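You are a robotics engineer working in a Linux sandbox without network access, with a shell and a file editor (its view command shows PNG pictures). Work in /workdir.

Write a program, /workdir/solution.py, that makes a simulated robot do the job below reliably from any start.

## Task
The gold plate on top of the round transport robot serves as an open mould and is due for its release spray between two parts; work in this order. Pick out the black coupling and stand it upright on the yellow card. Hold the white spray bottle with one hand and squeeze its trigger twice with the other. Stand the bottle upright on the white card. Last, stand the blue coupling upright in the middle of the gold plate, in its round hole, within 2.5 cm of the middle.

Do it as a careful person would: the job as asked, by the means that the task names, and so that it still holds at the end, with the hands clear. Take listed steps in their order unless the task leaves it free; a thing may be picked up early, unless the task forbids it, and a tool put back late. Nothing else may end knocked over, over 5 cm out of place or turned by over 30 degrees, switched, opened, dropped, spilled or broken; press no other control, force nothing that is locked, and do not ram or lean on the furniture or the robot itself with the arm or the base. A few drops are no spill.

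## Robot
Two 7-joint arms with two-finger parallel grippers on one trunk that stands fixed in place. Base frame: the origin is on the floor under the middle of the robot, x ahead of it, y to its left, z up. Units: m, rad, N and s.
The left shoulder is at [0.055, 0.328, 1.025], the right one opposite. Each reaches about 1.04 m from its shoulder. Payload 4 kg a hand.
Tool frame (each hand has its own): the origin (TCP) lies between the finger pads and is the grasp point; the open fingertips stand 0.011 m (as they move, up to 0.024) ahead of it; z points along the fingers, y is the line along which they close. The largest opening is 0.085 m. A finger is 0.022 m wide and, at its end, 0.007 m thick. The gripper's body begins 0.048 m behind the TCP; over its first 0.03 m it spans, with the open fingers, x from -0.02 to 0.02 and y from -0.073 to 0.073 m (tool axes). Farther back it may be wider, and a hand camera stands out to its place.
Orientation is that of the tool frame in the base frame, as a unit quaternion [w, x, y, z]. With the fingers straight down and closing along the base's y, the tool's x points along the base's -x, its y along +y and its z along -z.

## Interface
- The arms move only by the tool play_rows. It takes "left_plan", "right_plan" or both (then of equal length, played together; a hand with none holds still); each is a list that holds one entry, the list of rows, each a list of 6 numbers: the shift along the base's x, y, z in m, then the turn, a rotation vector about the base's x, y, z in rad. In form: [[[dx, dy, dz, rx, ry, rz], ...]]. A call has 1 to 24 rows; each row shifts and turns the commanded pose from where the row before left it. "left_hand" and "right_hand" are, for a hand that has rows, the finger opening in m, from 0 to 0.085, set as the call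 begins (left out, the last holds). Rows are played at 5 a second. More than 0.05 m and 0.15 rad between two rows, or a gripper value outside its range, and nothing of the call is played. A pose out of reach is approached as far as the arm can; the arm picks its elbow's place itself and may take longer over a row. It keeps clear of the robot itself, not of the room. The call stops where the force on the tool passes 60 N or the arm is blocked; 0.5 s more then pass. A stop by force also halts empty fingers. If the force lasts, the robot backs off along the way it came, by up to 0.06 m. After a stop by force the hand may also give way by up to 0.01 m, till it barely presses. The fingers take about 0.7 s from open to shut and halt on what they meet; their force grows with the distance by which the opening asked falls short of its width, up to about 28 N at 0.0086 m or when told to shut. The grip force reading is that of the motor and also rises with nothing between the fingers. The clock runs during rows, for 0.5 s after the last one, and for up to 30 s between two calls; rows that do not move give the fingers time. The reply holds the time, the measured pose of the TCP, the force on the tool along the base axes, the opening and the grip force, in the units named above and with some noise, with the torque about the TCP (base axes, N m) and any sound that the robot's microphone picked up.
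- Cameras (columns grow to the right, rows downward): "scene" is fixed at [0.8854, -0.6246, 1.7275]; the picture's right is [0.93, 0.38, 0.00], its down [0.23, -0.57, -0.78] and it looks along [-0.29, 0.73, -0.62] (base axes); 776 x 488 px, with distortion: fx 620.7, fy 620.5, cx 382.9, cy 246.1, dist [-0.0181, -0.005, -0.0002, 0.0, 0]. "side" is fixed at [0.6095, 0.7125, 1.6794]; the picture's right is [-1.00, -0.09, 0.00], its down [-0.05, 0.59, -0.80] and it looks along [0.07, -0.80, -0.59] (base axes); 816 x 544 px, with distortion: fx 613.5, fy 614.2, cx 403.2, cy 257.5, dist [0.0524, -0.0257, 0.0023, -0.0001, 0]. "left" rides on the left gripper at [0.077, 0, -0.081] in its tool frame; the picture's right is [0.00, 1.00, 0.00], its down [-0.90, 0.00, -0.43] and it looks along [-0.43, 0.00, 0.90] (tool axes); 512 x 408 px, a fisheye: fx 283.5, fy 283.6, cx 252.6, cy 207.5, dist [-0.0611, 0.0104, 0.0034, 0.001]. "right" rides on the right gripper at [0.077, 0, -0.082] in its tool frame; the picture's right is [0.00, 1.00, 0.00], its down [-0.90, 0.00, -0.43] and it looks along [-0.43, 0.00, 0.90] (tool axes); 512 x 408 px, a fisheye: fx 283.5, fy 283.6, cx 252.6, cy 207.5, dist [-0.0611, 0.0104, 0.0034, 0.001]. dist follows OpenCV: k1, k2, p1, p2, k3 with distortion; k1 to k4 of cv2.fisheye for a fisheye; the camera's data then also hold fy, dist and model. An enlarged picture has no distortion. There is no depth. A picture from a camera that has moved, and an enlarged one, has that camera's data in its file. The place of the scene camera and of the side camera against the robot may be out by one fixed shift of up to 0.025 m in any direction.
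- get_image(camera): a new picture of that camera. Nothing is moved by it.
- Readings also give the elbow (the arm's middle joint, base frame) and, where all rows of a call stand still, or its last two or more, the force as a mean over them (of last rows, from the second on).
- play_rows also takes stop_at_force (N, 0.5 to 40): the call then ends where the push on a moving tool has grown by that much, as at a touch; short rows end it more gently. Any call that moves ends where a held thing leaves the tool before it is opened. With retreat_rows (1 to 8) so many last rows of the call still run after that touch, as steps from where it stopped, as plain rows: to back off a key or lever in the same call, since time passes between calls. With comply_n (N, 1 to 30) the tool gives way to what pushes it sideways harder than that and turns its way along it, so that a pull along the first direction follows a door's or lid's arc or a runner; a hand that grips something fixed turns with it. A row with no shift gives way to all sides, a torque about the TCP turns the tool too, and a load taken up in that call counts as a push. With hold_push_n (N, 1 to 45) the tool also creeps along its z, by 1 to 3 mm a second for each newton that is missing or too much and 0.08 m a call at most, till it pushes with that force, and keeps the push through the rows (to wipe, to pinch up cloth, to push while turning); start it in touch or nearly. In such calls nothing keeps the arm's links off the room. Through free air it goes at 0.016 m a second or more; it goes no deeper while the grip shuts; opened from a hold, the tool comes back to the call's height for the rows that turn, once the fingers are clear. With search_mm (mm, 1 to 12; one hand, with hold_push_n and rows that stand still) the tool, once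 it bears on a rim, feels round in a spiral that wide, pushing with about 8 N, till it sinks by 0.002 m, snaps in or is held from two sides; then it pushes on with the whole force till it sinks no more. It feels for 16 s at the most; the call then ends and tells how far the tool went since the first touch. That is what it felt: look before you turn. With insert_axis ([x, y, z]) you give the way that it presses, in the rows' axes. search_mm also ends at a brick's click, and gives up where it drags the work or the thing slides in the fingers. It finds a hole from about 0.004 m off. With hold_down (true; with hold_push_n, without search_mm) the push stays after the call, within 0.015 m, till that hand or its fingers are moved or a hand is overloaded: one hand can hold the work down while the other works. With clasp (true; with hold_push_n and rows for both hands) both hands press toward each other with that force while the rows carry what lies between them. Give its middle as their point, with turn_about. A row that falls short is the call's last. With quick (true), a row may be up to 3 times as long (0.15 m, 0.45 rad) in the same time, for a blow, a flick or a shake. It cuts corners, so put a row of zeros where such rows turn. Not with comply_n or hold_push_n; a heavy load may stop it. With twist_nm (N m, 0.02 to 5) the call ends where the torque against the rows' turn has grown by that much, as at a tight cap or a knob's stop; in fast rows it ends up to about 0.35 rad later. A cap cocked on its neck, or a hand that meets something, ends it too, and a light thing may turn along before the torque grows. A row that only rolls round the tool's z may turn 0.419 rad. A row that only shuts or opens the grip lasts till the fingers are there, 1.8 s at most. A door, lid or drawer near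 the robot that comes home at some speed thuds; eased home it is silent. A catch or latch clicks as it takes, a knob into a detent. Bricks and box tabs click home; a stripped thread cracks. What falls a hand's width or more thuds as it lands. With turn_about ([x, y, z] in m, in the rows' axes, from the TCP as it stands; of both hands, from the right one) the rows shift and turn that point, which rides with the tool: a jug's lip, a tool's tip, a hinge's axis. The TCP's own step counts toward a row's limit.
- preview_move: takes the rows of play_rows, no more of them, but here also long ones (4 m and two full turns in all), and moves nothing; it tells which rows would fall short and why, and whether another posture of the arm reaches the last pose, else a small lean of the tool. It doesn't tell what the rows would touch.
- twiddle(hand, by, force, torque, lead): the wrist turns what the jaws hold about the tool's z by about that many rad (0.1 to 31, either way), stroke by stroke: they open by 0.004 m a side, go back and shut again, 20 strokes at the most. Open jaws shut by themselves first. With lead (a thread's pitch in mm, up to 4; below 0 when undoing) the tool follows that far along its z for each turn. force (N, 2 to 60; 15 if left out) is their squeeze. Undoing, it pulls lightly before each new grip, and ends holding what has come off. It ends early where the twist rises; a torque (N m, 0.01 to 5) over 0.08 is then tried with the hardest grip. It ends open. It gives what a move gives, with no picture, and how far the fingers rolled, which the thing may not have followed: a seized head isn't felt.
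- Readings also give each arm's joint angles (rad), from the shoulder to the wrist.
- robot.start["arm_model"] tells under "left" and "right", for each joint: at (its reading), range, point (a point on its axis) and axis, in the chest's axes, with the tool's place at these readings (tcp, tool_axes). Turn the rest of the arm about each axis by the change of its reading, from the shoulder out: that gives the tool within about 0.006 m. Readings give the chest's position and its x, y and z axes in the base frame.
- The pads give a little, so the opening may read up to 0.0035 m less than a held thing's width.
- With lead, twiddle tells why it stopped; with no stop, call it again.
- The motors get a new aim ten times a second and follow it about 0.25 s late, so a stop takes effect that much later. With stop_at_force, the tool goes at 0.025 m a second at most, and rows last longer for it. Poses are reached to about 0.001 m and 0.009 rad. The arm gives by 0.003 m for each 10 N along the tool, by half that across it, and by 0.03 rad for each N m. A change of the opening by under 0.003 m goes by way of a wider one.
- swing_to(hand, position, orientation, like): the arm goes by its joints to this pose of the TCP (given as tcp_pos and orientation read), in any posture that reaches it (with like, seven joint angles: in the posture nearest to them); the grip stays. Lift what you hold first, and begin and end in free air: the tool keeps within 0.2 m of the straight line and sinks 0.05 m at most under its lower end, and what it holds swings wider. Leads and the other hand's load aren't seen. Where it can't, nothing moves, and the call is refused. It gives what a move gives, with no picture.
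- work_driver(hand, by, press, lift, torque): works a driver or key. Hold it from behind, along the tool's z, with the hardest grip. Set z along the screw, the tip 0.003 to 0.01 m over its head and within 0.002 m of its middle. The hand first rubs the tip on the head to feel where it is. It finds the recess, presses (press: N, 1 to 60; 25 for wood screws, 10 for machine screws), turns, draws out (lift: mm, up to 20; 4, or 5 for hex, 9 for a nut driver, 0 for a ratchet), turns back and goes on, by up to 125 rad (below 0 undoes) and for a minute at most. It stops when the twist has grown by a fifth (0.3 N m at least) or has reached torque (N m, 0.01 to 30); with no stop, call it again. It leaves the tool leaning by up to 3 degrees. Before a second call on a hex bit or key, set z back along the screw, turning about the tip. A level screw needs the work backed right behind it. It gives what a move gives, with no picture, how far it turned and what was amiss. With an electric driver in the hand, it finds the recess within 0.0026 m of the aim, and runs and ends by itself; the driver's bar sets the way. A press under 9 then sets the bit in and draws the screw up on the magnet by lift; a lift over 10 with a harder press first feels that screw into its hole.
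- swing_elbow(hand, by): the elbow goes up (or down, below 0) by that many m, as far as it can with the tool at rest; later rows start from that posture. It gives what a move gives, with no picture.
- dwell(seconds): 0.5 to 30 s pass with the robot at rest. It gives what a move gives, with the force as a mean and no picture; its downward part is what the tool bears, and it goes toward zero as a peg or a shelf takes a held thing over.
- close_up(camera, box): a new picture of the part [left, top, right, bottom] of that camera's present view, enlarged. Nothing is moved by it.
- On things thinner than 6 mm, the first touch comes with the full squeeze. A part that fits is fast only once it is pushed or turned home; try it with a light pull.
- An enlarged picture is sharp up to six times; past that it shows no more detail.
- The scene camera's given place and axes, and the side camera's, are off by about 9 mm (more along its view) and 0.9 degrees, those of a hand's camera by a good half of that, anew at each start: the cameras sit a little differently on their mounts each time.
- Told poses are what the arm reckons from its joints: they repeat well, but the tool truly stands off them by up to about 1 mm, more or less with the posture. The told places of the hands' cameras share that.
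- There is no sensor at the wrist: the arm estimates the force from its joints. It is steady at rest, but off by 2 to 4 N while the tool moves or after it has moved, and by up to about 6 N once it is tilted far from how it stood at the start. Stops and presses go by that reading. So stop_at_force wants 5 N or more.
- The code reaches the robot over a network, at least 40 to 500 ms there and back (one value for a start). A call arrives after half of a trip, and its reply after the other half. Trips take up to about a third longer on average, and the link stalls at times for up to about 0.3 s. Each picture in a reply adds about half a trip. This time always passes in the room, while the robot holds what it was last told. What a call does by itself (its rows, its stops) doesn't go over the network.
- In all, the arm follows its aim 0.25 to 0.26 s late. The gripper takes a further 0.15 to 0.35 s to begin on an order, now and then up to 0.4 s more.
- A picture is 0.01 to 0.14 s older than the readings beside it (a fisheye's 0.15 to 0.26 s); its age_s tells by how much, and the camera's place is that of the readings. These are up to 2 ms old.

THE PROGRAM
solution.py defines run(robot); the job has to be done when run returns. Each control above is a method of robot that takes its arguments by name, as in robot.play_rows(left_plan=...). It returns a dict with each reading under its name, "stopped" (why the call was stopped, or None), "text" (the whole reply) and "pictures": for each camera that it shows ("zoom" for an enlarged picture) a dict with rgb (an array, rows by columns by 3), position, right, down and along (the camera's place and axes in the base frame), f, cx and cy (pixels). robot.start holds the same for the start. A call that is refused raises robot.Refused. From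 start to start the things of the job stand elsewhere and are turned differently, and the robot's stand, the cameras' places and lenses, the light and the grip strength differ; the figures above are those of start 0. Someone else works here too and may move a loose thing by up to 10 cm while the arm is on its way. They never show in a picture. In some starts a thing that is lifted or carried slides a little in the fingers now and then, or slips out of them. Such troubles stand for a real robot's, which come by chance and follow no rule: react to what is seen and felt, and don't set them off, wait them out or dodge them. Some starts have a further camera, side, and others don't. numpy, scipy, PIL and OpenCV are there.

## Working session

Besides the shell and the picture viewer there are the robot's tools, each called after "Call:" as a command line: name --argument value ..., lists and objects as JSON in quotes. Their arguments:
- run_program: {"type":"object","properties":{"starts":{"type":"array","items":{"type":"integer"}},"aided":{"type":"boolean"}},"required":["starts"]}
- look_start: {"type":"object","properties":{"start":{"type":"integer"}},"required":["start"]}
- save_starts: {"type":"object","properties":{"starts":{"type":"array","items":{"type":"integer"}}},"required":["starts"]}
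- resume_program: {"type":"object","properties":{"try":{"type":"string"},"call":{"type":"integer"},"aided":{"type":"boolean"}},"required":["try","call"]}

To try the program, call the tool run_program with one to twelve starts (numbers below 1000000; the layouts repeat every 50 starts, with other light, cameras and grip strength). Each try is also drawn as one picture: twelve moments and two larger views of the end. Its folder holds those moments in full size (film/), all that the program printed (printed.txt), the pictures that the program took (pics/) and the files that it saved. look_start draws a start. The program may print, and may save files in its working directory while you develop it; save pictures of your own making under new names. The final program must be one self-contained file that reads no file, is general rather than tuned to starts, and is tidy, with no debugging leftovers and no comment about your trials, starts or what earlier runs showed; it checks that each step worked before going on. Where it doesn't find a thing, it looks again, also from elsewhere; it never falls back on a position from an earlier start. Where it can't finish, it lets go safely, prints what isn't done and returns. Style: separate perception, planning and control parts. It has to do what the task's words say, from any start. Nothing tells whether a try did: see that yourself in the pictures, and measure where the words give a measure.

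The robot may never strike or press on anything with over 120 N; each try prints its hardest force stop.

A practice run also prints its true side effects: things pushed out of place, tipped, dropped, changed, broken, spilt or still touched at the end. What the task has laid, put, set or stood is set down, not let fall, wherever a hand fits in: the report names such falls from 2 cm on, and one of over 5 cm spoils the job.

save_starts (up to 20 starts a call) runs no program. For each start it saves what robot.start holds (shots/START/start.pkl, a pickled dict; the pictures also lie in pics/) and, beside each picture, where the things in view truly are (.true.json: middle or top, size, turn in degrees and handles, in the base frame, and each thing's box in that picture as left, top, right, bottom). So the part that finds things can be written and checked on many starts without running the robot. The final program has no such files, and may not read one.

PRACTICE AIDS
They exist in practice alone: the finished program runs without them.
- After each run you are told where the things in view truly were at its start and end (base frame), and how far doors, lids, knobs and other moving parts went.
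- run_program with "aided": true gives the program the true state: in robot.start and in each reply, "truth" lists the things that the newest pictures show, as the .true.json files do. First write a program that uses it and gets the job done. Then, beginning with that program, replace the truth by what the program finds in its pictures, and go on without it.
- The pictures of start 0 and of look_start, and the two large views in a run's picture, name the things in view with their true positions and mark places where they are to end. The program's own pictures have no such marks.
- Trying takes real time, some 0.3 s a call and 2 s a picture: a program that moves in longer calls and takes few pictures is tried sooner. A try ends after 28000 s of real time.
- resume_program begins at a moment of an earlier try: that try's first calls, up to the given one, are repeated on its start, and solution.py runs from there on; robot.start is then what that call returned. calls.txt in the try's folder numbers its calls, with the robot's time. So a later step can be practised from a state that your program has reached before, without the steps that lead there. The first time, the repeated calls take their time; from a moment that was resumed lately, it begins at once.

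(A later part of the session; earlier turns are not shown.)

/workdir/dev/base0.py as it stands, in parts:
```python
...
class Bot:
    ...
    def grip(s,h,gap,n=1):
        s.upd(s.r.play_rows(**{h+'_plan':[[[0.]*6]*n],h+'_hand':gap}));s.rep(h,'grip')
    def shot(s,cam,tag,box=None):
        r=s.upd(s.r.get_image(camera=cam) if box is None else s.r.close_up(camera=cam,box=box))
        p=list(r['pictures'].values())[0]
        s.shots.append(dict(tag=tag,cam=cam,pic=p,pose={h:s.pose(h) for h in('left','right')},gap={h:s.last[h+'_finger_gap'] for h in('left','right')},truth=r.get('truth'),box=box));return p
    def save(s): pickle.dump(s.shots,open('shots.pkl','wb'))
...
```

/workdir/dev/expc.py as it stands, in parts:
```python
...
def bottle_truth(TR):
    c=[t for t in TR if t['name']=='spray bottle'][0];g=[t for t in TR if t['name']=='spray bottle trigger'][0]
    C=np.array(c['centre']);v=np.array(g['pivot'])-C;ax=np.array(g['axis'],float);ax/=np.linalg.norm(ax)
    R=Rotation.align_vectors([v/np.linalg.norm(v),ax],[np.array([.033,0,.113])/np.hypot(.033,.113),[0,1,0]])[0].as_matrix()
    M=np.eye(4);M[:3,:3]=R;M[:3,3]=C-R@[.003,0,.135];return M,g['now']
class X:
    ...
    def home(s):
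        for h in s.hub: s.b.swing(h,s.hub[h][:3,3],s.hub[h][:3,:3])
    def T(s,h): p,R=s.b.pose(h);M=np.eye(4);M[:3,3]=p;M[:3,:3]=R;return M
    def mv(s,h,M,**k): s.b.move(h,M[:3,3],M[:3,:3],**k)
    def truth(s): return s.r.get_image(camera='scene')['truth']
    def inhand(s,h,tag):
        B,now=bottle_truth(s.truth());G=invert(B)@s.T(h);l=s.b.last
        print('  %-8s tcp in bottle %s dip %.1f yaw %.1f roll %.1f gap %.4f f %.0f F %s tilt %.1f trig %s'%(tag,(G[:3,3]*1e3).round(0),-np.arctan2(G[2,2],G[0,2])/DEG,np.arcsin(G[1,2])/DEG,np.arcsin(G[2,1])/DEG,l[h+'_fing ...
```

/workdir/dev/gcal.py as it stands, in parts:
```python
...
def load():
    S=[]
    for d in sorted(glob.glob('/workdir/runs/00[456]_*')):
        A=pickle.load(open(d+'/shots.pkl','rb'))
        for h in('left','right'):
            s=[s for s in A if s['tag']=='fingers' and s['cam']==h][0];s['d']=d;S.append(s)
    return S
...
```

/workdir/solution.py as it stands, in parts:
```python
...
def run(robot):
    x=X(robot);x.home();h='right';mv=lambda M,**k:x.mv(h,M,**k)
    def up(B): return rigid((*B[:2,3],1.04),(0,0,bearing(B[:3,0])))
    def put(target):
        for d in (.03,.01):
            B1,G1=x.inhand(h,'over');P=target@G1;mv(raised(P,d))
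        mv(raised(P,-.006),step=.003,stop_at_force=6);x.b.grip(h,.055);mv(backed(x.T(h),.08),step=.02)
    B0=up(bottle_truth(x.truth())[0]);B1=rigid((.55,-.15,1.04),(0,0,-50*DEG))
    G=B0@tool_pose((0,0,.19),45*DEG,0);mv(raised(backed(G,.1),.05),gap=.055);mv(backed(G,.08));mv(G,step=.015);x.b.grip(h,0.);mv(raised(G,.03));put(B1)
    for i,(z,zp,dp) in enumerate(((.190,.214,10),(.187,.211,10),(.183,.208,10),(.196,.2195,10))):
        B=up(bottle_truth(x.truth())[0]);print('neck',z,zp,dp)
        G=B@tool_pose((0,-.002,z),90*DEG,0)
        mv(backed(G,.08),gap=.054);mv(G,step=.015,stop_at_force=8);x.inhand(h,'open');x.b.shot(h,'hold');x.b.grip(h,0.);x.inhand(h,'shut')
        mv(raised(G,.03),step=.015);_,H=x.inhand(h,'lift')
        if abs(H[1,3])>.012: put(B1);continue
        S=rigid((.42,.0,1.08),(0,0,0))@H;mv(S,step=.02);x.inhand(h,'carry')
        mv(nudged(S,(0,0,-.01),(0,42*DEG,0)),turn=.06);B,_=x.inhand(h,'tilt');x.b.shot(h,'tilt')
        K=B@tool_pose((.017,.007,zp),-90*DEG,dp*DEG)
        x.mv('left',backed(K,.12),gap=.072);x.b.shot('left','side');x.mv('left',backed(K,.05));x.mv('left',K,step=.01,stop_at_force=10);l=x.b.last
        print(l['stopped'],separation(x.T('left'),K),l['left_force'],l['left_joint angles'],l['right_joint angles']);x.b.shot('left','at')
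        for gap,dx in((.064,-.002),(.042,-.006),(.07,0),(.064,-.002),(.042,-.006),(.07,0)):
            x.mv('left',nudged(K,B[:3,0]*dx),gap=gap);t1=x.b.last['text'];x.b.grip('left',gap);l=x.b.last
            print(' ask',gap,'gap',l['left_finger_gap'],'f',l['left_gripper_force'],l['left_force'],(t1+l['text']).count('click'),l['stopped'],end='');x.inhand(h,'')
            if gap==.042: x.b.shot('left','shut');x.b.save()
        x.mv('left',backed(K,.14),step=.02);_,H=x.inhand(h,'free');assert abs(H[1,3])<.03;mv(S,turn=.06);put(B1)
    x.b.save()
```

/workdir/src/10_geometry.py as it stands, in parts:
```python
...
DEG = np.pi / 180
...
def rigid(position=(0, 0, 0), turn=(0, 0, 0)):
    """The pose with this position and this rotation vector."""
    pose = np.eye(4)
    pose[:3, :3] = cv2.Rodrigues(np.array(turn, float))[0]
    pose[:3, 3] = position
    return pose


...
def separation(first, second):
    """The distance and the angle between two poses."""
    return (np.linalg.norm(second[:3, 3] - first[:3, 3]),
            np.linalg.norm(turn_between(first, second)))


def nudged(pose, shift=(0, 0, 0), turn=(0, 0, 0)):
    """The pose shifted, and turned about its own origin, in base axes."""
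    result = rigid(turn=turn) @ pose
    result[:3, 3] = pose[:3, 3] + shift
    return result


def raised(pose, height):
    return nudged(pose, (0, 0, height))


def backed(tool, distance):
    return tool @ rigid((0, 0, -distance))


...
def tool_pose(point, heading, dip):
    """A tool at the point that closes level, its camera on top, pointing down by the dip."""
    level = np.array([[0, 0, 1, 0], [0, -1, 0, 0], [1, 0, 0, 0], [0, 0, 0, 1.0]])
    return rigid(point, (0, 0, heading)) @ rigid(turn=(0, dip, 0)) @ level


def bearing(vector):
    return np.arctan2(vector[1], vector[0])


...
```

```bash
cd /workdir && sed -e 's/tcp in bottle//; s/  */ /g; s/np.float64//g' runs/011_start27/printed.txt | grep -v '^like\|over\|ask 0.064\|carry' | cut -c1-180 | head -40
```

```text
neck 0.19 0.214 10
 open [ -5. 2. 189.] dip 89.5 yaw 88.3 roll 1.7 gap 0.0548 f 0 F [-1.3, 0.5, -0.9] tilt 2.4 trig -0.0
 shut [ 0. 1. 189.] dip 78.7 yaw 89.0 roll -0.0 gap 0.0307 f 25 F [0.8, -0.4, -0.8] tilt 0.9 trig -0.0
 lift [ 0. 1. 188.] dip 53.9 yaw 88.6 roll 0.4 gap 0.0307 f 26 F [-0.3, 0.7, -9.4] tilt 1.2 trig -0.0
 tilt [ 1. 1. 190.] dip 70.3 yaw 88.5 roll -4.0 gap 0.0303 f 26 F [-2.8, -0.4, -9.7] tilt 37.0 trig -0.0
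None ((0.0011149422923920976), (0.0046681189368491735)) [-2.4, 2.2, 1.9] [0.187, 0.309, 0.195, 1.63, -1.452, 1.644, 1.295] [-0.866, 0.703, -1.497, 1.881, -1.108, 0.747, 1.239]
 ask 0.042 gap 0.057 f 26.0 [-4.9, 2.5, 6.0] 1 None [ 1. 1. 190.] dip 64.4 yaw 88.5 roll -4.5 gap 0.0307 f 26 F [0.2, -2.7, -11.4] tilt 36.0 trig 20.0
 ask 0.07 gap 0.071 f 2.4 [-5.2, 0.2, 7.6] 0 None [ 1. 1. 189.] dip 68.5 yaw 88.4 roll -4.3 gap 0.0307 f 26 F [-1.2, -0.2, -12.3] tilt 37.0 trig -0.0
 ask 0.042 gap 0.057 f 25.5 [-5.2, 3.4, 4.0] 1 None [ 2. 2. 190.] dip 82.4 yaw 88.4 roll -4.6 gap 0.0307 f 25 F [1.1, -3.0, -10.9] tilt 36.0 trig 20.0
 ask 0.07 gap 0.0707 f 2.3 [-4.7, 0.6, 6.9] 0 None [ 1. 1. 189.] dip 85.8 yaw 88.0 roll -4.6 gap 0.0307 f 26 F [0.6, -0.4, -12.9] tilt 36.7 trig -0.0
 free [ 2. 1. 190.] dip 84.4 yaw 88.3 roll -3.9 gap 0.0307 f 26 F [-0.9, 0.6, -8.1] tilt 37.3 trig -0.0
neck 0.187 0.211 10
 open [ -5. 4. 185.] dip 86.2 yaw 88.1 roll 1.8 gap 0.0548 f 0 F [-2.6, 0.2, -1.5] tilt 2.5 trig -0.0
 shut [ -0. 2. 186.] dip 84.6 yaw 88.6 roll -0.1 gap 0.0318 f 26 F [0.9, -0.7, 0.3] tilt 1.3 trig -0.0
 lift [ 0. 3. 188.] dip 84.7 yaw 88.7 roll -0.1 gap 0.0307 f 25 F [0.9, 0.2, -10.8] tilt 1.0 trig -0.0
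 tilt [ 1. 2. 188.] dip 87.0 yaw 89.0 roll -4.0 gap 0.0307 f 25 F [-0.9, 0.0, -9.0] tilt 37.7 trig -0.0
None ((0.0011636185239317358), (0.007165262079385873)) [-3.9, 2.3, 3.8] [0.091, 0.314, 0.073, 1.639, -1.433, 1.613, 1.299] [-0.848, 0.716, -1.489, 1.881, -1.117, 0.747, 1.248]
 ask 0.042 gap 0.0562 f 25.7 [-3.7, 4.8, 6.1] 1 None [ 1. 2. 188.] dip 102.8 yaw 88.6 roll -4.3 gap 0.0307 f 26 F [-0.7, -5.5, -12.7] tilt 36.7 trig 20.0
 ask 0.07 gap 0.071 f 3.3 [-3.7, 2.7, 8.5] 0 None [ 1. 3. 188.] dip 103.7 yaw 88.7 roll -4.5 gap 0.0307 f 26 F [-0.3, -3.0, -13.0] tilt 37.3 trig -0.0
 ask 0.042 gap 0.0562 f 25.5 [-4.0, 3.6, 9.6] 1 None [ 1. 2. 188.] dip 115.4 yaw 88.4 roll -4.5 gap 0.0307 f 26 F [1.0, -3.4, -16.4] tilt 36.7 trig 20.0
 ask 0.07 gap 0.071 f 3.0 [-3.7, 0.2, 9.2] 0 None [ 1. 2. 188.] dip 104.9 yaw 88.6 roll -4.9 gap 0.0307 f 26 F [-0.9, 0.2, -15.2] tilt 37.0 trig -0.0
 free [ 1. 3. 188.] dip 102.3 yaw 88.5 roll -4.7 gap 0.0307 f 25 F [-0.9, 0.8, -8.4] tilt 37.3 trig -0.0
neck 0.183 0.208 10
 open [ -6. 3. 182.] dip 92.1 yaw 88.3 roll 2.1 gap 0.0548 f 0 F [-1.8, -1.3, -2.4] tilt 2.4 trig -0.0
 shut [ 0. 2. 182.] dip 85.6 yaw 89.0 roll 0.5 gap 0.0355 f 26 F [0.4, -0.5, 1.4] tilt 1.1 trig -0.0
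 lift [ -0. 4. 199.] dip -2.0 yaw 86.0 roll -3.1 gap 0.0318 f 24 F [-1.6, 0.3, -8.8] tilt 3.2 trig -0.0
 tilt [ -0. 3. 198.] dip 0.9 yaw 86.1 roll -3.1 gap 0.0318 f 25 F [-0.7, -1.0, -7.4] tilt 42.3 trig -0.0
stopped in row 4 (left hand): the force on the tool changed by as much as was asked (hand on the other arm); the commanded pose now lies on the row's line, as far along as the tool
 ask 0.042 gap 0.0466 f 4.1 [2.1, 13.2, 9.1] 0 None [ 6. 27. 206.] dip -6.3 yaw 62.7 roll -13.9 gap 0.0614 f 2 F [-4.9, -14.5, -14.8] tilt 32.5 trig -0.0
 ask 0.07 gap 0.0755 f 1.7 [-0.1, 5.2, 6.4] 0 None [ 1. 28. 205.] dip -5.1 yaw 67.7 roll -13.7 gap 0.0648 f 6 F [-2.8, -6.0, -12.5] tilt 32.4 trig -0.0
 ask 0.042 gap 0.0444 f 1.6 [-1.4, 10.9, 1.5] 0 None [ 2. 27. 205.] dip -5.8 yaw 67.0 roll -13.7 gap 0.0636 f 4 F [-2.3, -10.3, -9.4] tilt 32.3 trig -0.0
 ask 0.07 gap 0.0736 f 1.2 [-1.1, 7.0, 3.6] 0 None [ -2. 28. 205.] dip -2.5 yaw 72.5 roll -13.0 gap 0.0651 f 8 F [-2.5, -6.0, -10.6] tilt 31.9 trig -0.0
 free [ 7. 21. 206.] dip -12.0 yaw 68.2 roll -14.4 gap 0.0400 f 14 F [-0.9, 0.1, -6.9] tilt 30.2 trig -0.0
neck 0.196 0.2195 10
 open [ -4. 4. 194.] dip 90.7 yaw 88.4 roll 1.2 gap 0.0544 f 0 F [-2.3, -1.1, -0.6] tilt 2.1 trig -0.0
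 shut [ 0. 2. 195.] dip 68.8 yaw 88.8 roll 0.5 gap 0.0300 f 26 F [0.5, 0.0, 1.0] tilt 1.2 trig -0.0
 lift [ 0. 2. 194.] dip 84.2 yaw 89.0 roll 0.1 gap 0.0300 f 26 F [-2.2, -1.3, -9.8] tilt 1.0 trig -0.0
 tilt [ 1. 2. 195.] dip 70.4 yaw 88.7 roll -3.9 gap 0.0296 f 26 F [-2.2, 1.0, -8.3] tilt 37.3 trig -0.0
stopped in row 5 (left hand): the force on the tool changed by as much as was asked; the commanded pose now lies on the row's line, as far along as the tool got ((0.014866931686639
 ask 0.042 gap 0.0422 f 0.2 [-2.4, 1.9, -1.4] 0 None [ 1. 3. 195.] dip 93.5 yaw 85.5 roll -4.0 gap 0.0300 f 26 F [-2.7, -3.4, -5.7] tilt 38.3 trig -0.0
```

```bash
cd /workdir
cat > dev/exp5.py <<'E'
def run(robot):
    x=X(robot);x.home();h='right';mv=lambda M,**k:x.mv(h,M,**k)
    def up(B): return rigid((*B[:2,3],1.04),(0,0,bearing(B[:3,0])))
    def put(target):
        for d in (.03,.01):
            B1,G1=x.inhand(h,'over');P=target@G1;mv(raised(P,d))
        mv(raised(P,-.006),step=.003,stop_at_force=6);x.b.grip(h,.044);mv(backed(x.T(h),.08),step=.02)
    B0=up(bottle_truth(x.truth())[0]);B1=rigid((.62,-.2,1.04),(0,0,-50*DEG))
    G=B0@tool_pose((0,0,.19),45*DEG,0);mv(raised(backed(G,.1),.05),gap=.055);mv(backed(G,.08));mv(G,step=.015);x.b.grip(h,0.);mv(raised(G,.03));put(B1)
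    for i,(z,dy) in enumerate(((.191,-.004),(.197,-.008))):
        B=up(bottle_truth(x.truth())[0]);print('neck',z)
        G=B@tool_pose((0,dy,z),90*DEG,0)
        mv(backed(G,.08),gap=.043);mv(G,step=.015,stop_at_force=8);x.inhand(h,'open');x.b.grip(h,0.)
        mv(raised(G,.03),step=.015);_,H=x.inhand(h,'lift')
        if abs(H[1,3])>.014: put(B1);continue
        S=rigid((.42,.0,1.08),(0,0,0))@H;mv(S,step=.02)
        mv(nudged(S,(0,0,-.01),(0,38*DEG,0)),turn=.06);B,_=x.inhand(h,'tilt')
        F=B@tool_pose((.0495,.006,.209),-115*DEG,0);K=F@rigid((0,.0425,-.001))
        x.mv('left',backed(K,.12),gap=.085);x.b.shot('left','side');x.mv('left',backed(K,.05));x.mv('left',K,step=.01,stop_at_force=10);l=x.b.last
        print(l['stopped'],separation(x.T('left'),K),l['left_force']);x.b.shot('left','at')
        for dx in (.006,.012,.016,.02,.024,.028,0,.022,0):
            x.mv('left',nudged(K,-B[:3,0]*dx),step=.004);l=x.b.last
            print(' dx',dx,'push %.1f'%(np.array(l['left_force'])@B[:3,0]),l['text'].count('click'),l['stopped'],end='');x.inhand(h,'')
            if dx==.024: x.b.shot('left','shut');x.b.shot('right','shut');x.b.save()
        x.mv('left',backed(K,.14),step=.02);_,H=x.inhand(h,'free');assert abs(H[1,3])<.03;mv(S,turn=.06);put(B1)
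    print('\n'*40)
E
cat src/10_geometry.py src/20_models.py dev/base0.py dev/expc.py dev/exp5.py > solution.py
```

```text
(no output)
```

Call:
run_program --starts '[77,127,177]' --aided true

```text
start 77: the program ran to its end; ended at 172 s after 105 calls; force stops 0; side effects: none; picture: runs/012_start77/film.png
truly, at the start (base frame, m): black coupling middle [0.647, 0.127, 1.075], turned -45.0 degrees; index card middle [0.435, 0.053, 1.041], turned 48.0 degrees; spray bottle middle [0.672, -0.203, 1.175], turned -139.0 degrees; spray bottle trigger middle [0.7, -0.179, 1.265], turned to -0.0 degrees (shut 0.0, open 20.0); index card middle [0.525, -0.083, 1.041], turned 89.0 degrees; blue coupling middle [0.718, 0.296, 1.067], turned -110.0 degrees; large tool plate middle [0.643, 0.135, 1.07], turned -65.0 degrees
truly, at the end (base frame, m): black coupling middle [0.647, 0.127, 1.075], turned -45.0 degrees; index card middle [0.435, 0.053, 1.041], turned 48.0 degrees; spray bottle middle [0.622, -0.203, 1.175], turned 130.0 degrees; spray bottle trigger middle [0.646, -0.231, 1.265], turned to -0.0 degrees (shut 0.0, open 20.0); index card middle [0.525, -0.083, 1.041], turned 89.0 degrees; blue coupling middle [0.718, 0.296, 1.067], turned -110.0 degrees; large tool plate middle [0.643, 0.135, 1.07], turned -65.0 degrees
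truly, parts that move: spray bottle trigger turns from 0 (shut) to 20 (open) degrees: -0 at the start, -0 to 20 on the way, -0 at the end; transport robot stop button slides from 0 (shut) to 8 (open) mm: 0 at the start, 0 to 0 on the way, 0 at the end
 bottle [  1.  -4. 193.] dip -43.3 yaw 79.7 roll -3.9 gap 0.0300 f 28 F [5.1, -5.4, -4.6] tilt 7.9 trig -0.0
  over     tcp in bottle [  2.  -4. 191.] dip -41.9 yaw 79.6 roll -3.4 gap 0.0300 f 28 F [5.9, -1.2, -1.1] tilt 0.3 trig -0.0
neck 0.197
  open     tcp in bottle [  0.  -8. 197.] dip -157.7 yaw 89.9 roll -0.2 gap 0.0436 f 0 F [4.3, -3.2, 6.0] tilt 0.2 trig -0.0
  lift     tcp in bottle [  1.  -8. 197.] dip 64.4 yaw 89.9 roll -0.2 gap 0.0297 f 28 F [5.2, -2.8, -2.6] tilt 0.2 trig -0.0
  tilt     tcp in bottle [  1.  -8. 196.] dip -6.8 yaw 89.9 roll -1.1 gap 0.0297 f 28 F [4.8, -5.5, -3.3] tilt 37.0 trig -0.0
None (np.float64(0.0011032045247580085), np.float64(0.006622148277344437)) [-3.5, 1.0, 1.5]
 dx 0.006 push 3.2 0 None           tcp in bottle [  1.  -8. 197.] dip -28.0 yaw 89.8 roll -1.4 gap 0.0297 f 28 F [0.0, -5.9, 0.4] tilt 36.7 trig -0.0
 dx 0.012 push 6.5 0 None           tcp in bottle [  1.  -8. 197.] dip 10.3 yaw 89.6 roll -1.4 gap 0.0297 f 28 F [-2.2, -7.7, 3.4] tilt 36.4 trig 8.9
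 dx 0.016 push 9.7 1 None           tcp in bottle [  1.  -8. 197.] dip 169.7 yaw 89.4 roll -3.3 gap 0.0300 f 28 F [-5.8, -7.8, 5.8] tilt 34.2 trig 11.3
 dx 0.02 push 13.3 0 None           tcp in bottle [  1.  -8. 196.] dip 160.7 yaw 89.1 roll -3.2 gap 0.0300 f 28 F [-8.0, -8.4, 7.9] tilt 34.2 trig 11.3
 dx 0.024 push 19.8 0 None           tcp in bottle [  1.  -7. 196.] dip 165.3 yaw 89.1 roll -3.9 gap 0.0300 f 28 F [-11.8, -10.9, 11.6] tilt 33.2 trig 11.2
 dx 0.028 push 20.4 0 None           tcp in bottle [  1.  -8. 197.] dip 157.7 yaw 88.9 roll -4.1 gap 0.0300 f 28 F [-14.2, -13.3, 12.6] tilt 32.9 trig 11.2
 dx 0 push 7.1 0 None           tcp in bottle [  2.  -8. 197.] dip 146.2 yaw 88.5 roll -3.7 gap 0.0300 f 28 F [-4.6, -12.6, 4.2] tilt 34.2 trig 11.0
 dx 0.022 push 15.7 0 None           tcp in bottle [  2.  -8. 196.] dip 153.1 yaw 88.5 roll -4.1 gap 0.0300 f 28 F [-10.5, -8.1, 8.1] tilt 33.2 trig 11.0
 dx 0 push 2.2 0 None           tcp in bottle [  2.  -8. 197.] dip 140.3 yaw 88.6 roll -4.0 gap 0.0300 f 28 F [-3.3, -6.3, 0.7] tilt 34.2 trig 6.5
  free     tcp in bottle [  2.  -8. 196.] dip 139.2 yaw 89.3 roll -4.3 gap 0.0300 f 28 F [3.0, -4.2, -3.4] tilt 34.2 trig -0.0
  over     tcp in bottle [  2.  -8. 197.] dip 146.8 yaw 89.1 roll -3.6 gap 0.0300 f 28 F [5.2, -4.2, -4.4] tilt 3.1 trig -0.0
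  over     tcp in bottle [  2.  -7. 197.] dip 95.0 yaw 89.3 roll -3.2 gap 0.0300 f 28 F [4.5, -2.5, -1.3] tilt 0.2 trig -0.0

start 127: the program ran to its end; ended at 134 s after 105 calls; force stops 0; side effects: none; picture: runs/012_start127/film.png
truly, at the start (base frame, m): black coupling middle [0.647, 0.127, 1.075], turned -45.0 degrees; index card middle [0.435, 0.053, 1.041], turned 48.0 degrees; spray bottle middle [0.672, -0.203, 1.175], turned -139.0 degrees; spray bottle trigger middle [0.7, -0.179, 1.265], turned to -0.0 degrees (shut 0.0, open 20.0); index card middle [0.525, -0.083, 1.041], turned 89.0 degrees; blue coupling middle [0.718, 0.296, 1.067], turned -110.0 degrees; large tool plate middle [0.643, 0.135, 1.07], turned -65.0 degrees
truly, at the end (base frame, m): black coupling middle [0.647, 0.127, 1.075], turned -45.0 degrees; index card middle [0.435, 0.053, 1.041], turned 48.0 degrees; spray bottle middle [0.62, -0.203, 1.175], turned 131.0 degrees; spray bottle trigger middle [0.644, -0.231, 1.265], turned to -0.0 degrees (shut 0.0, open 20.0); index card middle [0.525, -0.083, 1.041], turned 89.0 degrees; blue coupling middle [0.718, 0.296, 1.067], turned -110.0 degrees; large tool plate middle [0.643, 0.135, 1.07], turned -65.0 degrees; transport robot stop button middle [0.921, -0.286, 0.975], slid to 0.0 (shut 0.0, open 0.008)
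truly, parts that move: spray bottle trigger turns from 0 (shut) to 20 (open) degrees: -0 at the start, -0 to 18.7 on the way, -0 at the end; transport robot stop button slides from 0 (shut) to 8 (open) mm: 0 at the start, 0 to 0 on the way, 0 at the end
[  2.  -3. 196.] dip -43.9 yaw 85.2 roll -3.2 gap 0.0297 f 40 F [-1.4, -3.9, -9.6] tilt 4.5 trig -0.0
  over     tcp in bottle [  1.  -2. 196.] dip -19.8 yaw 85.0 roll -1.9 gap 0.0297 f 40 F [-3.0, -1.5, -7.3] tilt 2.2 trig -0.0
neck 0.197
  open     tcp in bottle [  2.  -8. 196.] dip -20.7 yaw 89.9 roll -0.6 gap 0.0440 f 0 F [-3.1, -1.4, 0.9] tilt 0.6 trig -0.0
  lift     tcp in bottle [  0.  -9. 197.] dip -35.9 yaw 89.9 roll -0.2 gap 0.0297 f 6 F [-1.8, -2.2, -7.9] tilt 0.2 trig -0.0
  tilt     tcp in bottle [ -0.  -9. 197.] dip 10.7 yaw 89.4 roll -0.2 gap 0.0297 f 39 F [0.0, -3.1, -6.5] tilt 37.7 trig -0.0
None (np.float64(0.0005853568426751721), np.float64(0.006198663141839307)) [-0.3, -2.8, 1.2]
 dx 0.006 push 4.9 0 None           tcp in bottle [  0.  -9. 197.] dip 4.4 yaw 89.5 roll -0.0 gap 0.0297 f 40 F [-5.2, -3.9, -4.5] tilt 38.0 trig 0.2
 dx 0.012 push 8.7 0 None           tcp in bottle [  0.  -9. 197.] dip 34.4 yaw 89.7 roll -0.7 gap 0.0297 f 40 F [-7.2, -5.0, -1.3] tilt 37.0 trig 9.2
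 dx 0.016 push 11.9 1 None           tcp in bottle [  0.  -9. 197.] dip 36.9 yaw 89.8 roll -1.2 gap 0.0297 f 40 F [-10.2, -6.1, 1.8] tilt 36.4 trig 12.4
 dx 0.02 push 17.0 0 None           tcp in bottle [  0.  -9. 197.] dip 0.7 yaw 89.9 roll -1.2 gap 0.0297 f 40 F [-15.0, -6.2, 4.7] tilt 36.0 trig 12.3
 dx 0.024 push 22.7 0 None           tcp in bottle [  0.  -9. 197.] dip 104.2 yaw 89.8 roll -1.9 gap 0.0299 f 40 F [-19.4, -8.2, 6.7] tilt 34.9 trig 12.0
 dx 0.028 push 23.6 0 None           tcp in bottle [  1.  -9. 197.] dip 124.7 yaw 89.6 roll -2.2 gap 0.0299 f 40 F [-20.2, -11.8, 7.9] tilt 34.6 trig 11.8
 dx 0 push 15.9 0 None           tcp in bottle [  1.  -9. 197.] dip 131.4 yaw 89.2 roll -2.3 gap 0.0299 f 40 F [-16.2, -10.1, 1.7] tilt 35.3 trig 11.7
 dx 0.022 push 21.2 0 None           tcp in bottle [  1.  -9. 197.] dip 128.5 yaw 89.3 roll -2.6 gap 0.0299 f 40 F [-18.7, -11.5, 4.5] tilt 34.6 trig 11.7
 dx 0 push 7.4 0 None           tcp in bottle [  1.  -9. 197.] dip 148.2 yaw 89.1 roll -2.7 gap 0.0299 f 39 F [-8.9, -7.8, -2.1] tilt 35.3 trig 11.3
  free     tcp in bottle [  1.  -9. 196.] dip 52.5 yaw 89.4 roll -2.8 gap 0.0299 f 40 F [-0.5, -4.7, -7.6] tilt 35.7 trig -0.0
  over     tcp in bottle [  1.  -9. 197.] dip 91.0 yaw 89.7 roll -2.6 gap 0.0299 f 39 F [-1.3, -4.0, -8.4] tilt 2.7 trig -0.0
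  over     tcp in bottle [  1.  -6. 198.] dip 179.0 yaw 82.5 roll -0.1 gap 0.0297 f 40 F [-1.7, -2.4, -8.4] tilt 2.4 trig -0.0

start 177: the program ran to its end; ended at 129 s after 105 calls; force stops 0; side effects: none; picture: runs/012_start177/film.png
truly, at the start (base frame, m): black coupling middle [0.647, 0.127, 1.075], turned -45.0 degrees; index card middle [0.435, 0.053, 1.041], turned 48.0 degrees; spray bottle middle [0.672, -0.203, 1.175], turned -139.0 degrees; spray bottle trigger middle [0.7, -0.179, 1.265], turned to -0.0 degrees (shut 0.0, open 20.0); index card middle [0.525, -0.083, 1.041], turned 89.0 degrees; blue coupling middle [0.718, 0.296, 1.067], turned -110.0 degrees; large tool plate middle [0.643, 0.135, 1.07], turned -65.0 degrees
truly, at the end (base frame, m): black coupling middle [0.647, 0.127, 1.075], turned -45.0 degrees; index card middle [0.435, 0.053, 1.041], turned 48.0 degrees; spray bottle middle [0.621, -0.202, 1.175], turned 130.0 degrees; spray bottle trigger middle [0.645, -0.23, 1.265], turned to -0.0 degrees (shut 0.0, open 20.0); index card middle [0.525, -0.083, 1.041], turned 89.0 degrees; blue coupling middle [0.718, 0.296, 1.067], turned -110.0 degrees; large tool plate middle [0.643, 0.135, 1.07], turned -65.0 degrees
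truly, parts that move: spray bottle trigger turns from 0 (shut) to 20 (open) degrees: -0 at the start, -0 to 20 on the way, -0 at the end
cp in bottle [  1.  -4. 191.] dip 133.4 yaw 87.0 roll -3.3 gap 0.0304 f 32 F [-0.2, 1.9, -9.7] tilt 2.9 trig -0.0
  over     tcp in bottle [  2.  -4. 192.] dip 122.6 yaw 87.1 roll -3.4 gap 0.0304 f 32 F [1.1, 2.2, -9.1] tilt 0.7 trig -0.0
neck 0.197
  open     tcp in bottle [  2.  -8. 197.] dip 89.2 yaw 89.9 roll -0.5 gap 0.0433 f 0 F [0.5, 3.1, -0.7] tilt 0.5 trig -0.0
  lift     tcp in bottle [  1.  -7. 197.] dip 99.9 yaw 89.5 roll -0.5 gap 0.0296 f 32 F [1.8, 3.0, -9.5] tilt 0.6 trig -0.0
  tilt     tcp in bottle [  1.  -7. 198.] dip 125.8 yaw 89.5 roll -0.7 gap 0.0296 f 32 F [0.1, 1.6, -8.9] tilt 38.0 trig -0.0
None (np.float64(0.000751725056619282), np.float64(0.00446285080949816)) [0.8, 1.6, 1.2]
 dx 0.006 push 4.3 0 None           tcp in bottle [  1.  -7. 197.] dip 40.3 yaw 89.8 roll -1.1 gap 0.0296 f 31 F [-3.1, 0.7, -7.7] tilt 37.3 trig -0.0
 dx 0.012 push 7.2 0 None           tcp in bottle [  1.  -7. 197.] dip 137.2 yaw 89.8 roll -0.8 gap 0.0296 f 32 F [-5.6, 0.9, -4.5] tilt 37.3 trig 4.9
 dx 0.016 push 11.2 1 None           tcp in bottle [  1.  -7. 197.] dip 137.2 yaw 89.8 roll -0.7 gap 0.0296 f 32 F [-7.1, -0.2, -1.6] tilt 37.0 trig 12.2
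 dx 0.02 push 14.7 0 None           tcp in bottle [  1.  -7. 197.] dip 166.6 yaw 89.7 roll -0.9 gap 0.0296 f 32 F [-10.3, -2.0, 1.9] tilt 36.7 trig 12.2
 dx 0.024 push 20.5 0 None           tcp in bottle [  1.  -7. 197.] dip 165.8 yaw 89.5 roll -1.5 gap 0.0296 f 32 F [-15.1, -3.2, 4.9] tilt 35.7 trig 12.1
 dx 0.028 push 25.1 0 None           tcp in bottle [  2.  -7. 197.] dip 176.1 yaw 89.6 roll -1.7 gap 0.0296 f 32 F [-18.4, -6.3, 6.8] tilt 35.3 trig 12.0
 dx 0 push 10.5 0 None           tcp in bottle [  2.  -7. 197.] dip 131.5 yaw 89.3 roll -2.0 gap 0.0296 f 32 F [-8.1, -4.6, -3.0] tilt 36.0 trig 11.8
 dx 0.022 push 17.1 0 None           tcp in bottle [  1.  -7. 197.] dip 129.3 yaw 89.5 roll -1.4 gap 0.0296 f 32 F [-12.4, -2.5, 1.8] tilt 36.0 trig 11.9
 dx 0 push 6.9 0 None           tcp in bottle [  1.  -6. 197.] dip 103.9 yaw 89.7 roll -2.1 gap 0.0296 f 32 F [-5.7, -2.6, -7.1] tilt 36.3 trig 3.9
  free     tcp in bottle [  2.  -7. 197.] dip 127.2 yaw 89.5 roll -2.1 gap 0.0296 f 32 F [0.4, 0.7, -10.6] tilt 36.7 trig -0.0
  over     tcp in bottle [  1.  -7. 196.] dip 100.1 yaw 89.7 roll -1.9 gap 0.0296 f 32 F [0.7, 1.0, -10.2] tilt 1.0 trig -0.0
  over     tcp in bottle [  1.  -7. 196.] dip 120.3 yaw 89.7 roll -1.8 gap 0.0296 f 32 F [0.5, 2.1, -9.5] tilt 0.6 trig -0.0
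```

```bash
cd /workdir && for d in runs/012_*; do echo $d; sed -e 's/tcp in bottle//; s/  */ /g; s/np.float64//g; s/dip [-0-9.]* //; s/F \[[^]]*\]//; s/None//' $d/printed.txt | grep -v '^like\|over\|^$\|dx 0.006' | cut -c1-130 ; done | head -90
```

```text
runs/012_start127
neck 0.191
 open [ 1. -3. 191.] yaw 89.6 roll -0.2 gap 0.0436 f 0  tilt 0.3 trig -0.0
 lift [ 1. -3. 191.] yaw 89.6 roll -0.5 gap 0.0304 f 40  tilt 0.5 trig -0.0
 tilt [ 1. -2. 194.] yaw 89.4 roll -1.8 gap 0.0299 f 40  tilt 36.7 trig -0.0
 ((0.0009609924351083565), (0.009651845191488167)) [0.1, -1.8, -0.3]
 dx 0.012 push 8.2 0  [ 1. -2. 195.] yaw 89.5 roll -4.3 gap 0.0299 f 40  tilt 33.5 trig 7.1
 dx 0.016 push 10.3 1  [ 1. -2. 195.] yaw 89.4 roll -4.0 gap 0.0299 f 40  tilt 33.5 trig 14.1
 dx 0.02 push 14.2 0  [ 1. -2. 195.] yaw 89.1 roll -3.7 gap 0.0299 f 40  tilt 33.5 trig 14.4
 dx 0.024 push 19.3 0  [ 1. -2. 195.] yaw 87.3 roll -5.1 gap 0.0304 f 40  tilt 31.9 trig 17.3
 dx 0.028 push 23.5 0  [ 1. -2. 196.] yaw 86.5 roll -5.2 gap 0.0304 f 40  tilt 31.6 trig 18.7
 dx 0 push 5.8 0  [ 1. -2. 195.] yaw 86.7 roll -5.0 gap 0.0304 f 40  tilt 32.9 trig 18.4
 dx 0.022 push 13.1 0  [ 2. -2. 195.] yaw 86.6 roll -5.2 gap 0.0304 f 39  tilt 32.2 trig 18.3
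 dx 0 push 4.6 0  [ 1. -2. 195.] yaw 87.2 roll -5.1 gap 0.0304 f 40  tilt 32.9 trig 0.3
 free [ 1. -2. 196.] yaw 85.3 roll -4.2 gap 0.0299 f 40  tilt 34.4 trig -0.0
neck 0.197
 open [ 2. -8. 196.] yaw 89.9 roll -0.6 gap 0.0440 f 0  tilt 0.6 trig -0.0
 lift [ 0. -9. 197.] yaw 89.9 roll -0.2 gap 0.0297 f 6  tilt 0.2 trig -0.0
 tilt [ -0. -9. 197.] yaw 89.4 roll -0.2 gap 0.0297 f 39  tilt 37.7 trig -0.0
 ((0.0005853568426751721), (0.006198663141839307)) [-0.3, -2.8, 1.2]
 dx 0.012 push 8.7 0  [ 0. -9. 197.] yaw 89.7 roll -0.7 gap 0.0297 f 40  tilt 37.0 trig 9.2
 dx 0.016 push 11.9 1  [ 0. -9. 197.] yaw 89.8 roll -1.2 gap 0.0297 f 40  tilt 36.4 trig 12.4
 dx 0.02 push 17.0 0  [ 0. -9. 197.] yaw 89.9 roll -1.2 gap 0.0297 f 40  tilt 36.0 trig 12.3
 dx 0.024 push 22.7 0  [ 0. -9. 197.] yaw 89.8 roll -1.9 gap 0.0299 f 40  tilt 34.9 trig 12.0
 dx 0.028 push 23.6 0  [ 1. -9. 197.] yaw 89.6 roll -2.2 gap 0.0299 f 40  tilt 34.6 trig 11.8
 dx 0 push 15.9 0  [ 1. -9. 197.] yaw 89.2 roll -2.3 gap 0.0299 f 40  tilt 35.3 trig 11.7
 dx 0.022 push 21.2 0  [ 1. -9. 197.] yaw 89.3 roll -2.6 gap 0.0299 f 40  tilt 34.6 trig 11.7
 dx 0 push 7.4 0  [ 1. -9. 197.] yaw 89.1 roll -2.7 gap 0.0299 f 39  tilt 35.3 trig 11.3
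 free [ 1. -9. 196.] yaw 89.4 roll -2.8 gap 0.0299 f 40  tilt 35.7 trig -0.0
runs/012_start177
neck 0.191
 open [ 1. -4. 191.] yaw 90.0 roll -0.1 gap 0.0433 f 0  tilt 0.2 trig -0.0
 lift [ 1. -4. 191.] yaw 89.5 roll -0.6 gap 0.0304 f 32  tilt 0.7 trig -0.0
 tilt [ 1. -4. 191.] yaw 89.9 roll -2.2 gap 0.0304 f 32  tilt 36.0 trig -0.0
 ((0.0009236406852115986), (0.01067563112601883)) [1.7, 1.1, 1.0]
 dx 0.012 push 6.2 0  [ 2. -4. 191.] yaw 89.5 roll -4.2 gap 0.0304 f 31  tilt 33.9 trig 2.9
 dx 0.016 push 10.5 1  [ 1. -4. 192.] yaw 89.5 roll -4.3 gap 0.0304 f 32  tilt 33.5 trig 10.4
 dx 0.02 push 12.3 0  [ 2. -4. 191.] yaw 89.5 roll -4.5 gap 0.0304 f 32  tilt 33.2 trig 17.8
 dx 0.024 push 13.5 0  [ 2. -4. 191.] yaw 89.6 roll -4.5 gap 0.0304 f 31  tilt 32.9 trig 20.0
 dx 0.028 push 19.5 0  [ 2. -4. 191.] yaw 85.5 roll -4.9 gap 0.0308 f 32  tilt 32.3 trig 20.0
 dx 0 push 6.4 0  [ 2. -3. 192.] yaw 84.8 roll -5.1 gap 0.0308 f 32  tilt 33.0 trig 3.5
 dx 0.022 push 9.9 0  [ 2. -4. 192.] yaw 85.0 roll -4.8 gap 0.0308 f 32  tilt 33.0 trig 14.8
 dx 0 push 2.9 0  [ 2. -3. 192.] yaw 85.3 roll -4.9 gap 0.0308 f 33  tilt 33.6 trig -0.0
 free [ 2. -4. 191.] yaw 87.2 roll -4.5 gap 0.0308 f 32  tilt 33.9 trig -0.0
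neck 0.197
 open [ 2. -8. 197.] yaw 89.9 roll -0.5 gap 0.0433 f 0  tilt 0.5 trig -0.0
 lift [ 1. -7. 197.] yaw 89.5 roll -0.5 gap 0.0296 f 32  tilt 0.6 trig -0.0
 tilt [ 1. -7. 198.] yaw 89.5 roll -0.7 gap 0.0296 f 32  tilt 38.0 trig -0.0
 ((0.000751725056619282), (0.00446285080949816)) [0.8, 1.6, 1.2]
 dx 0.012 push 7.2 0  [ 1. -7. 197.] yaw 89.8 roll -0.8 gap 0.0296 f 32  tilt 37.3 trig 4.9
 dx 0.016 push 11.2 1  [ 1. -7. 197.] yaw 89.8 roll -0.7 gap 0.0296 f 32  tilt 37.0 trig 12.2
 dx 0.02 push 14.7 0  [ 1. -7. 197.] yaw 89.7 roll -0.9 gap 0.0296 f 32  tilt 36.7 trig 12.2
 dx 0.024 push 20.5 0  [ 1. -7. 197.] yaw 89.5 roll -1.5 gap 0.0296 f 32  tilt 35.7 trig 12.1
 dx 0.028 push 25.1 0  [ 2. -7. 197.] yaw 89.6 roll -1.7 gap 0.0296 f 32  tilt 35.3 trig 12.0
 dx 0 push 10.5 0  [ 2. -7. 197.] yaw 89.3 roll -2.0 gap 0.0296 f 32  tilt 36.0 trig 11.8
 dx 0.022 push 17.1 0  [ 1. -7. 197.] yaw 89.5 roll -1.4 gap 0.0296 f 32  tilt 36.0 trig 11.9
 dx 0 push 6.9 0  [ 1. -6. 197.] yaw 89.7 roll -2.1 gap 0.0296 f 32  tilt 36.3 trig 3.9
 free [ 2. -7. 197.] yaw 89.5 roll -2.1 gap 0.0296 f 32  tilt 36.7 trig -0.0
runs/012_start77
neck 0.191
 open [ 0. -4. 191.] yaw 89.7 roll -0.1 gap 0.0432 f 0  tilt 0.2 trig -0.0
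 lift [ 2. -5. 191.] yaw 89.4 roll -0.2 gap 0.0304 f 28  tilt 0.2 trig -0.0
 tilt [ 1. -4. 191.] yaw 89.2 roll -2.6 gap 0.0304 f 28  tilt 35.0 trig -0.0
 ((0.000994273397898817), (0.004257062222551137)) [-3.5, 0.3, 1.0]
 dx 0.012 push 6.1 0  [ 1. -4. 192.] yaw 89.4 roll -4.0 gap 0.0304 f 28  tilt 33.5 trig 7.9
 dx 0.016 push 8.1 1  [ 2. -4. 192.] yaw 89.4 roll -4.2 gap 0.0304 f 28  tilt 32.9 trig 14.4
 dx 0.02 push 9.2 0  [ 2. -4. 192.] yaw 89.3 roll -4.1 gap 0.0307 f 28  tilt 32.9 trig 20.0
 dx 0.024 push 14.0 0  [ 2. -4. 192.] yaw 89.2 roll -5.1 gap 0.0307 f 28  tilt 31.5 trig 20.0
 dx 0.028 push 18.5 0  [ 1. -4. 191.] yaw 88.3 roll -6.4 gap 0.0317 f 28  tilt 30.1 trig 20.0
 dx 0 push 4.6 0  [ 2. -4. 192.] yaw 86.7 roll -6.8 gap 0.0317 f 28  tilt 30.9 trig 5.6
 dx 0.022 push 10.0 0  [ 2. -4. 192.] yaw 86.9 roll -6.4 gap 0.0317 f 28  tilt 30.8 trig 19.1
 dx 0 push 0.5 0  [ 1. -4. 191.] yaw 87.9 roll -6.8 gap 0.0317 f 28  tilt 31.2 trig 0.7
 free [ 1. -4. 192.] yaw 79.6 roll -4.9 gap 0.0304 f 28  tilt 33.9 trig -0.0
neck 0.197
 open [ 0. -8. 197.] yaw 89.9 roll -0.2 gap 0.0436 f 0  tilt 0.2 trig -0.0
 lift [ 1. -8. 197.] yaw 89.9 roll -0.2 gap 0.0297 f 28  tilt 0.2 trig -0.0
 tilt [ 1. -8. 196.] yaw 89.9 roll -1.1 gap 0.0297 f 28  tilt 37.0 trig -0.0
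 ((0.0011032045247580085), (0.006622148277344437)) [-3.5, 1.0, 1.5]
 dx 0.012 push 6.5 0  [ 1. -8. 197.] yaw 89.6 roll -1.4 gap 0.0297 f 28  tilt 36.4 trig 8.9
 dx 0.016 push 9.7 1  [ 1. -8. 197.] yaw 89.4 roll -3.3 gap 0.0300 f 28  tilt 34.2 trig 11.3
 dx 0.02 push 13.3 0  [ 1. -8. 196.] yaw 89.1 roll -3.2 gap 0.0300 f 28  tilt 34.2 trig 11.3
 dx 0.024 push 19.8 0  [ 1. -7. 196.] yaw 89.1 roll -3.9 gap 0.0300 f 28  tilt 33.2 trig 11.2
 dx 0.028 push 20.4 0  [ 1. -8. 197.] yaw 88.9 roll -4.1 gap 0.0300 f 28  tilt 32.9 trig 11.2
 dx 0 push 7.1 0  [ 2. -8. 197.] yaw 88.5 roll -3.7 gap 0.0300 f 28  tilt 34.2 trig 11.0
 dx 0.022 push 15.7 0  [ 2. -8. 196.] yaw 88.5 roll -4.1 gap 0.0300 f 28  tilt 33.2 trig 11.0
 dx 0 push 2.2 0  [ 2. -8. 197.] yaw 88.6 roll -4.0 gap 0.0300 f 28  tilt 34.2 trig 6.5
 free [ 2. -8. 196.] yaw 89.3 roll -4.3 gap 0.0300 f 28  tilt 34.2 trig -0.0
```

```bash
cd /workdir
python - <<'E'
import pickle,numpy as np,cv2
s=pickle.load(open('/workdir/shots/0/start.pkl','rb'))
print({k:(v if k!='rgb' else v.shape) for k,v in s['pictures']['left'].items()})
A=pickle.load(open('/workdir/runs/005_start22/shots.pkl','rb'));B=pickle.load(open('/workdir/runs/005_start38/shots.pkl','rb'));C=pickle.load(open('/workdir/runs/007_start23/shots.pkl','rb'))
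ims=[s['pic']['rgb'] for s in A+B if s['tag']=='plate'][:2]+[s['pic']['rgb'] for s in C if s['tag']=='hold']
cv2.imwrite('/workdir/dev/a.png',np.hstack([cv2.resize(i,(480,480)) for i in ims])[...,::-1])
E
head -4 runs/007_start23/printed.txt >/dev/null; grep -o "np.float64([-0-9.]*), [-0-9]*" runs/007_start23/printed.txt | sed 's/np.float64//' | tr '\n' ' '; grep -h -i "short" runs/003_start8/printed.txt | head -4 | cut -c1-400
```

```text
{'position': array([0.2968, 0.3363, 1.2113]), 'right': array([1.3e-03, 1.0e+00, 1.0e-04]), 'down': array([ 0.9029, -0.0012,  0.4299]), 'along': array([ 4.298e-01, -4.000e-04, -9.029e-01]), 'f': 283.5, 'cx': 252.6, 'cy': 207.5, 'fy': 283.6, 'dist': array([-0.0611,  0.0104,  0.0034,  0.001 ]), 'model': 'fisheye', 'age_s': 0.195, 'rgb': (408, 512, 3)}
(-0.001), -90 (-0.001), -85 (-0.0022), -80 (-0.0022), -75 (-0.0022), -70 (-0.0017), -65 (-0.0004), -60 (0.0004), -55 (0.0014), -50 (0.0013), -45 (0.0012), -40 (0.001), -35 (0.0023), -30 (0.0018), -25 (0.0016), -20 (0.0026), -15 (0.0042), -10 (0.0061), -5 (0.0066), 0 (0.0064), 5 (0.0064), 10 (0.0064), 15 (0.0064), 20 (0.0057), 25 (0.0047), 30 {'stopped': None, 'text': 'right hand would fall short: row 2 (row 2: joint 6, 7 at its end (1 is at the shoulder); short by 0.428 m and 0.0 rad; no clear posture reaches the last pose from here)', 'right hand would fall short': 'row 2 (row 2: joint 6, 7 at its end (1 is at the shoulder); short by 0.428 m and 0.0 rad; no clear posture reaches the last pose from here)', 'truth': [{'name': 'black co
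```

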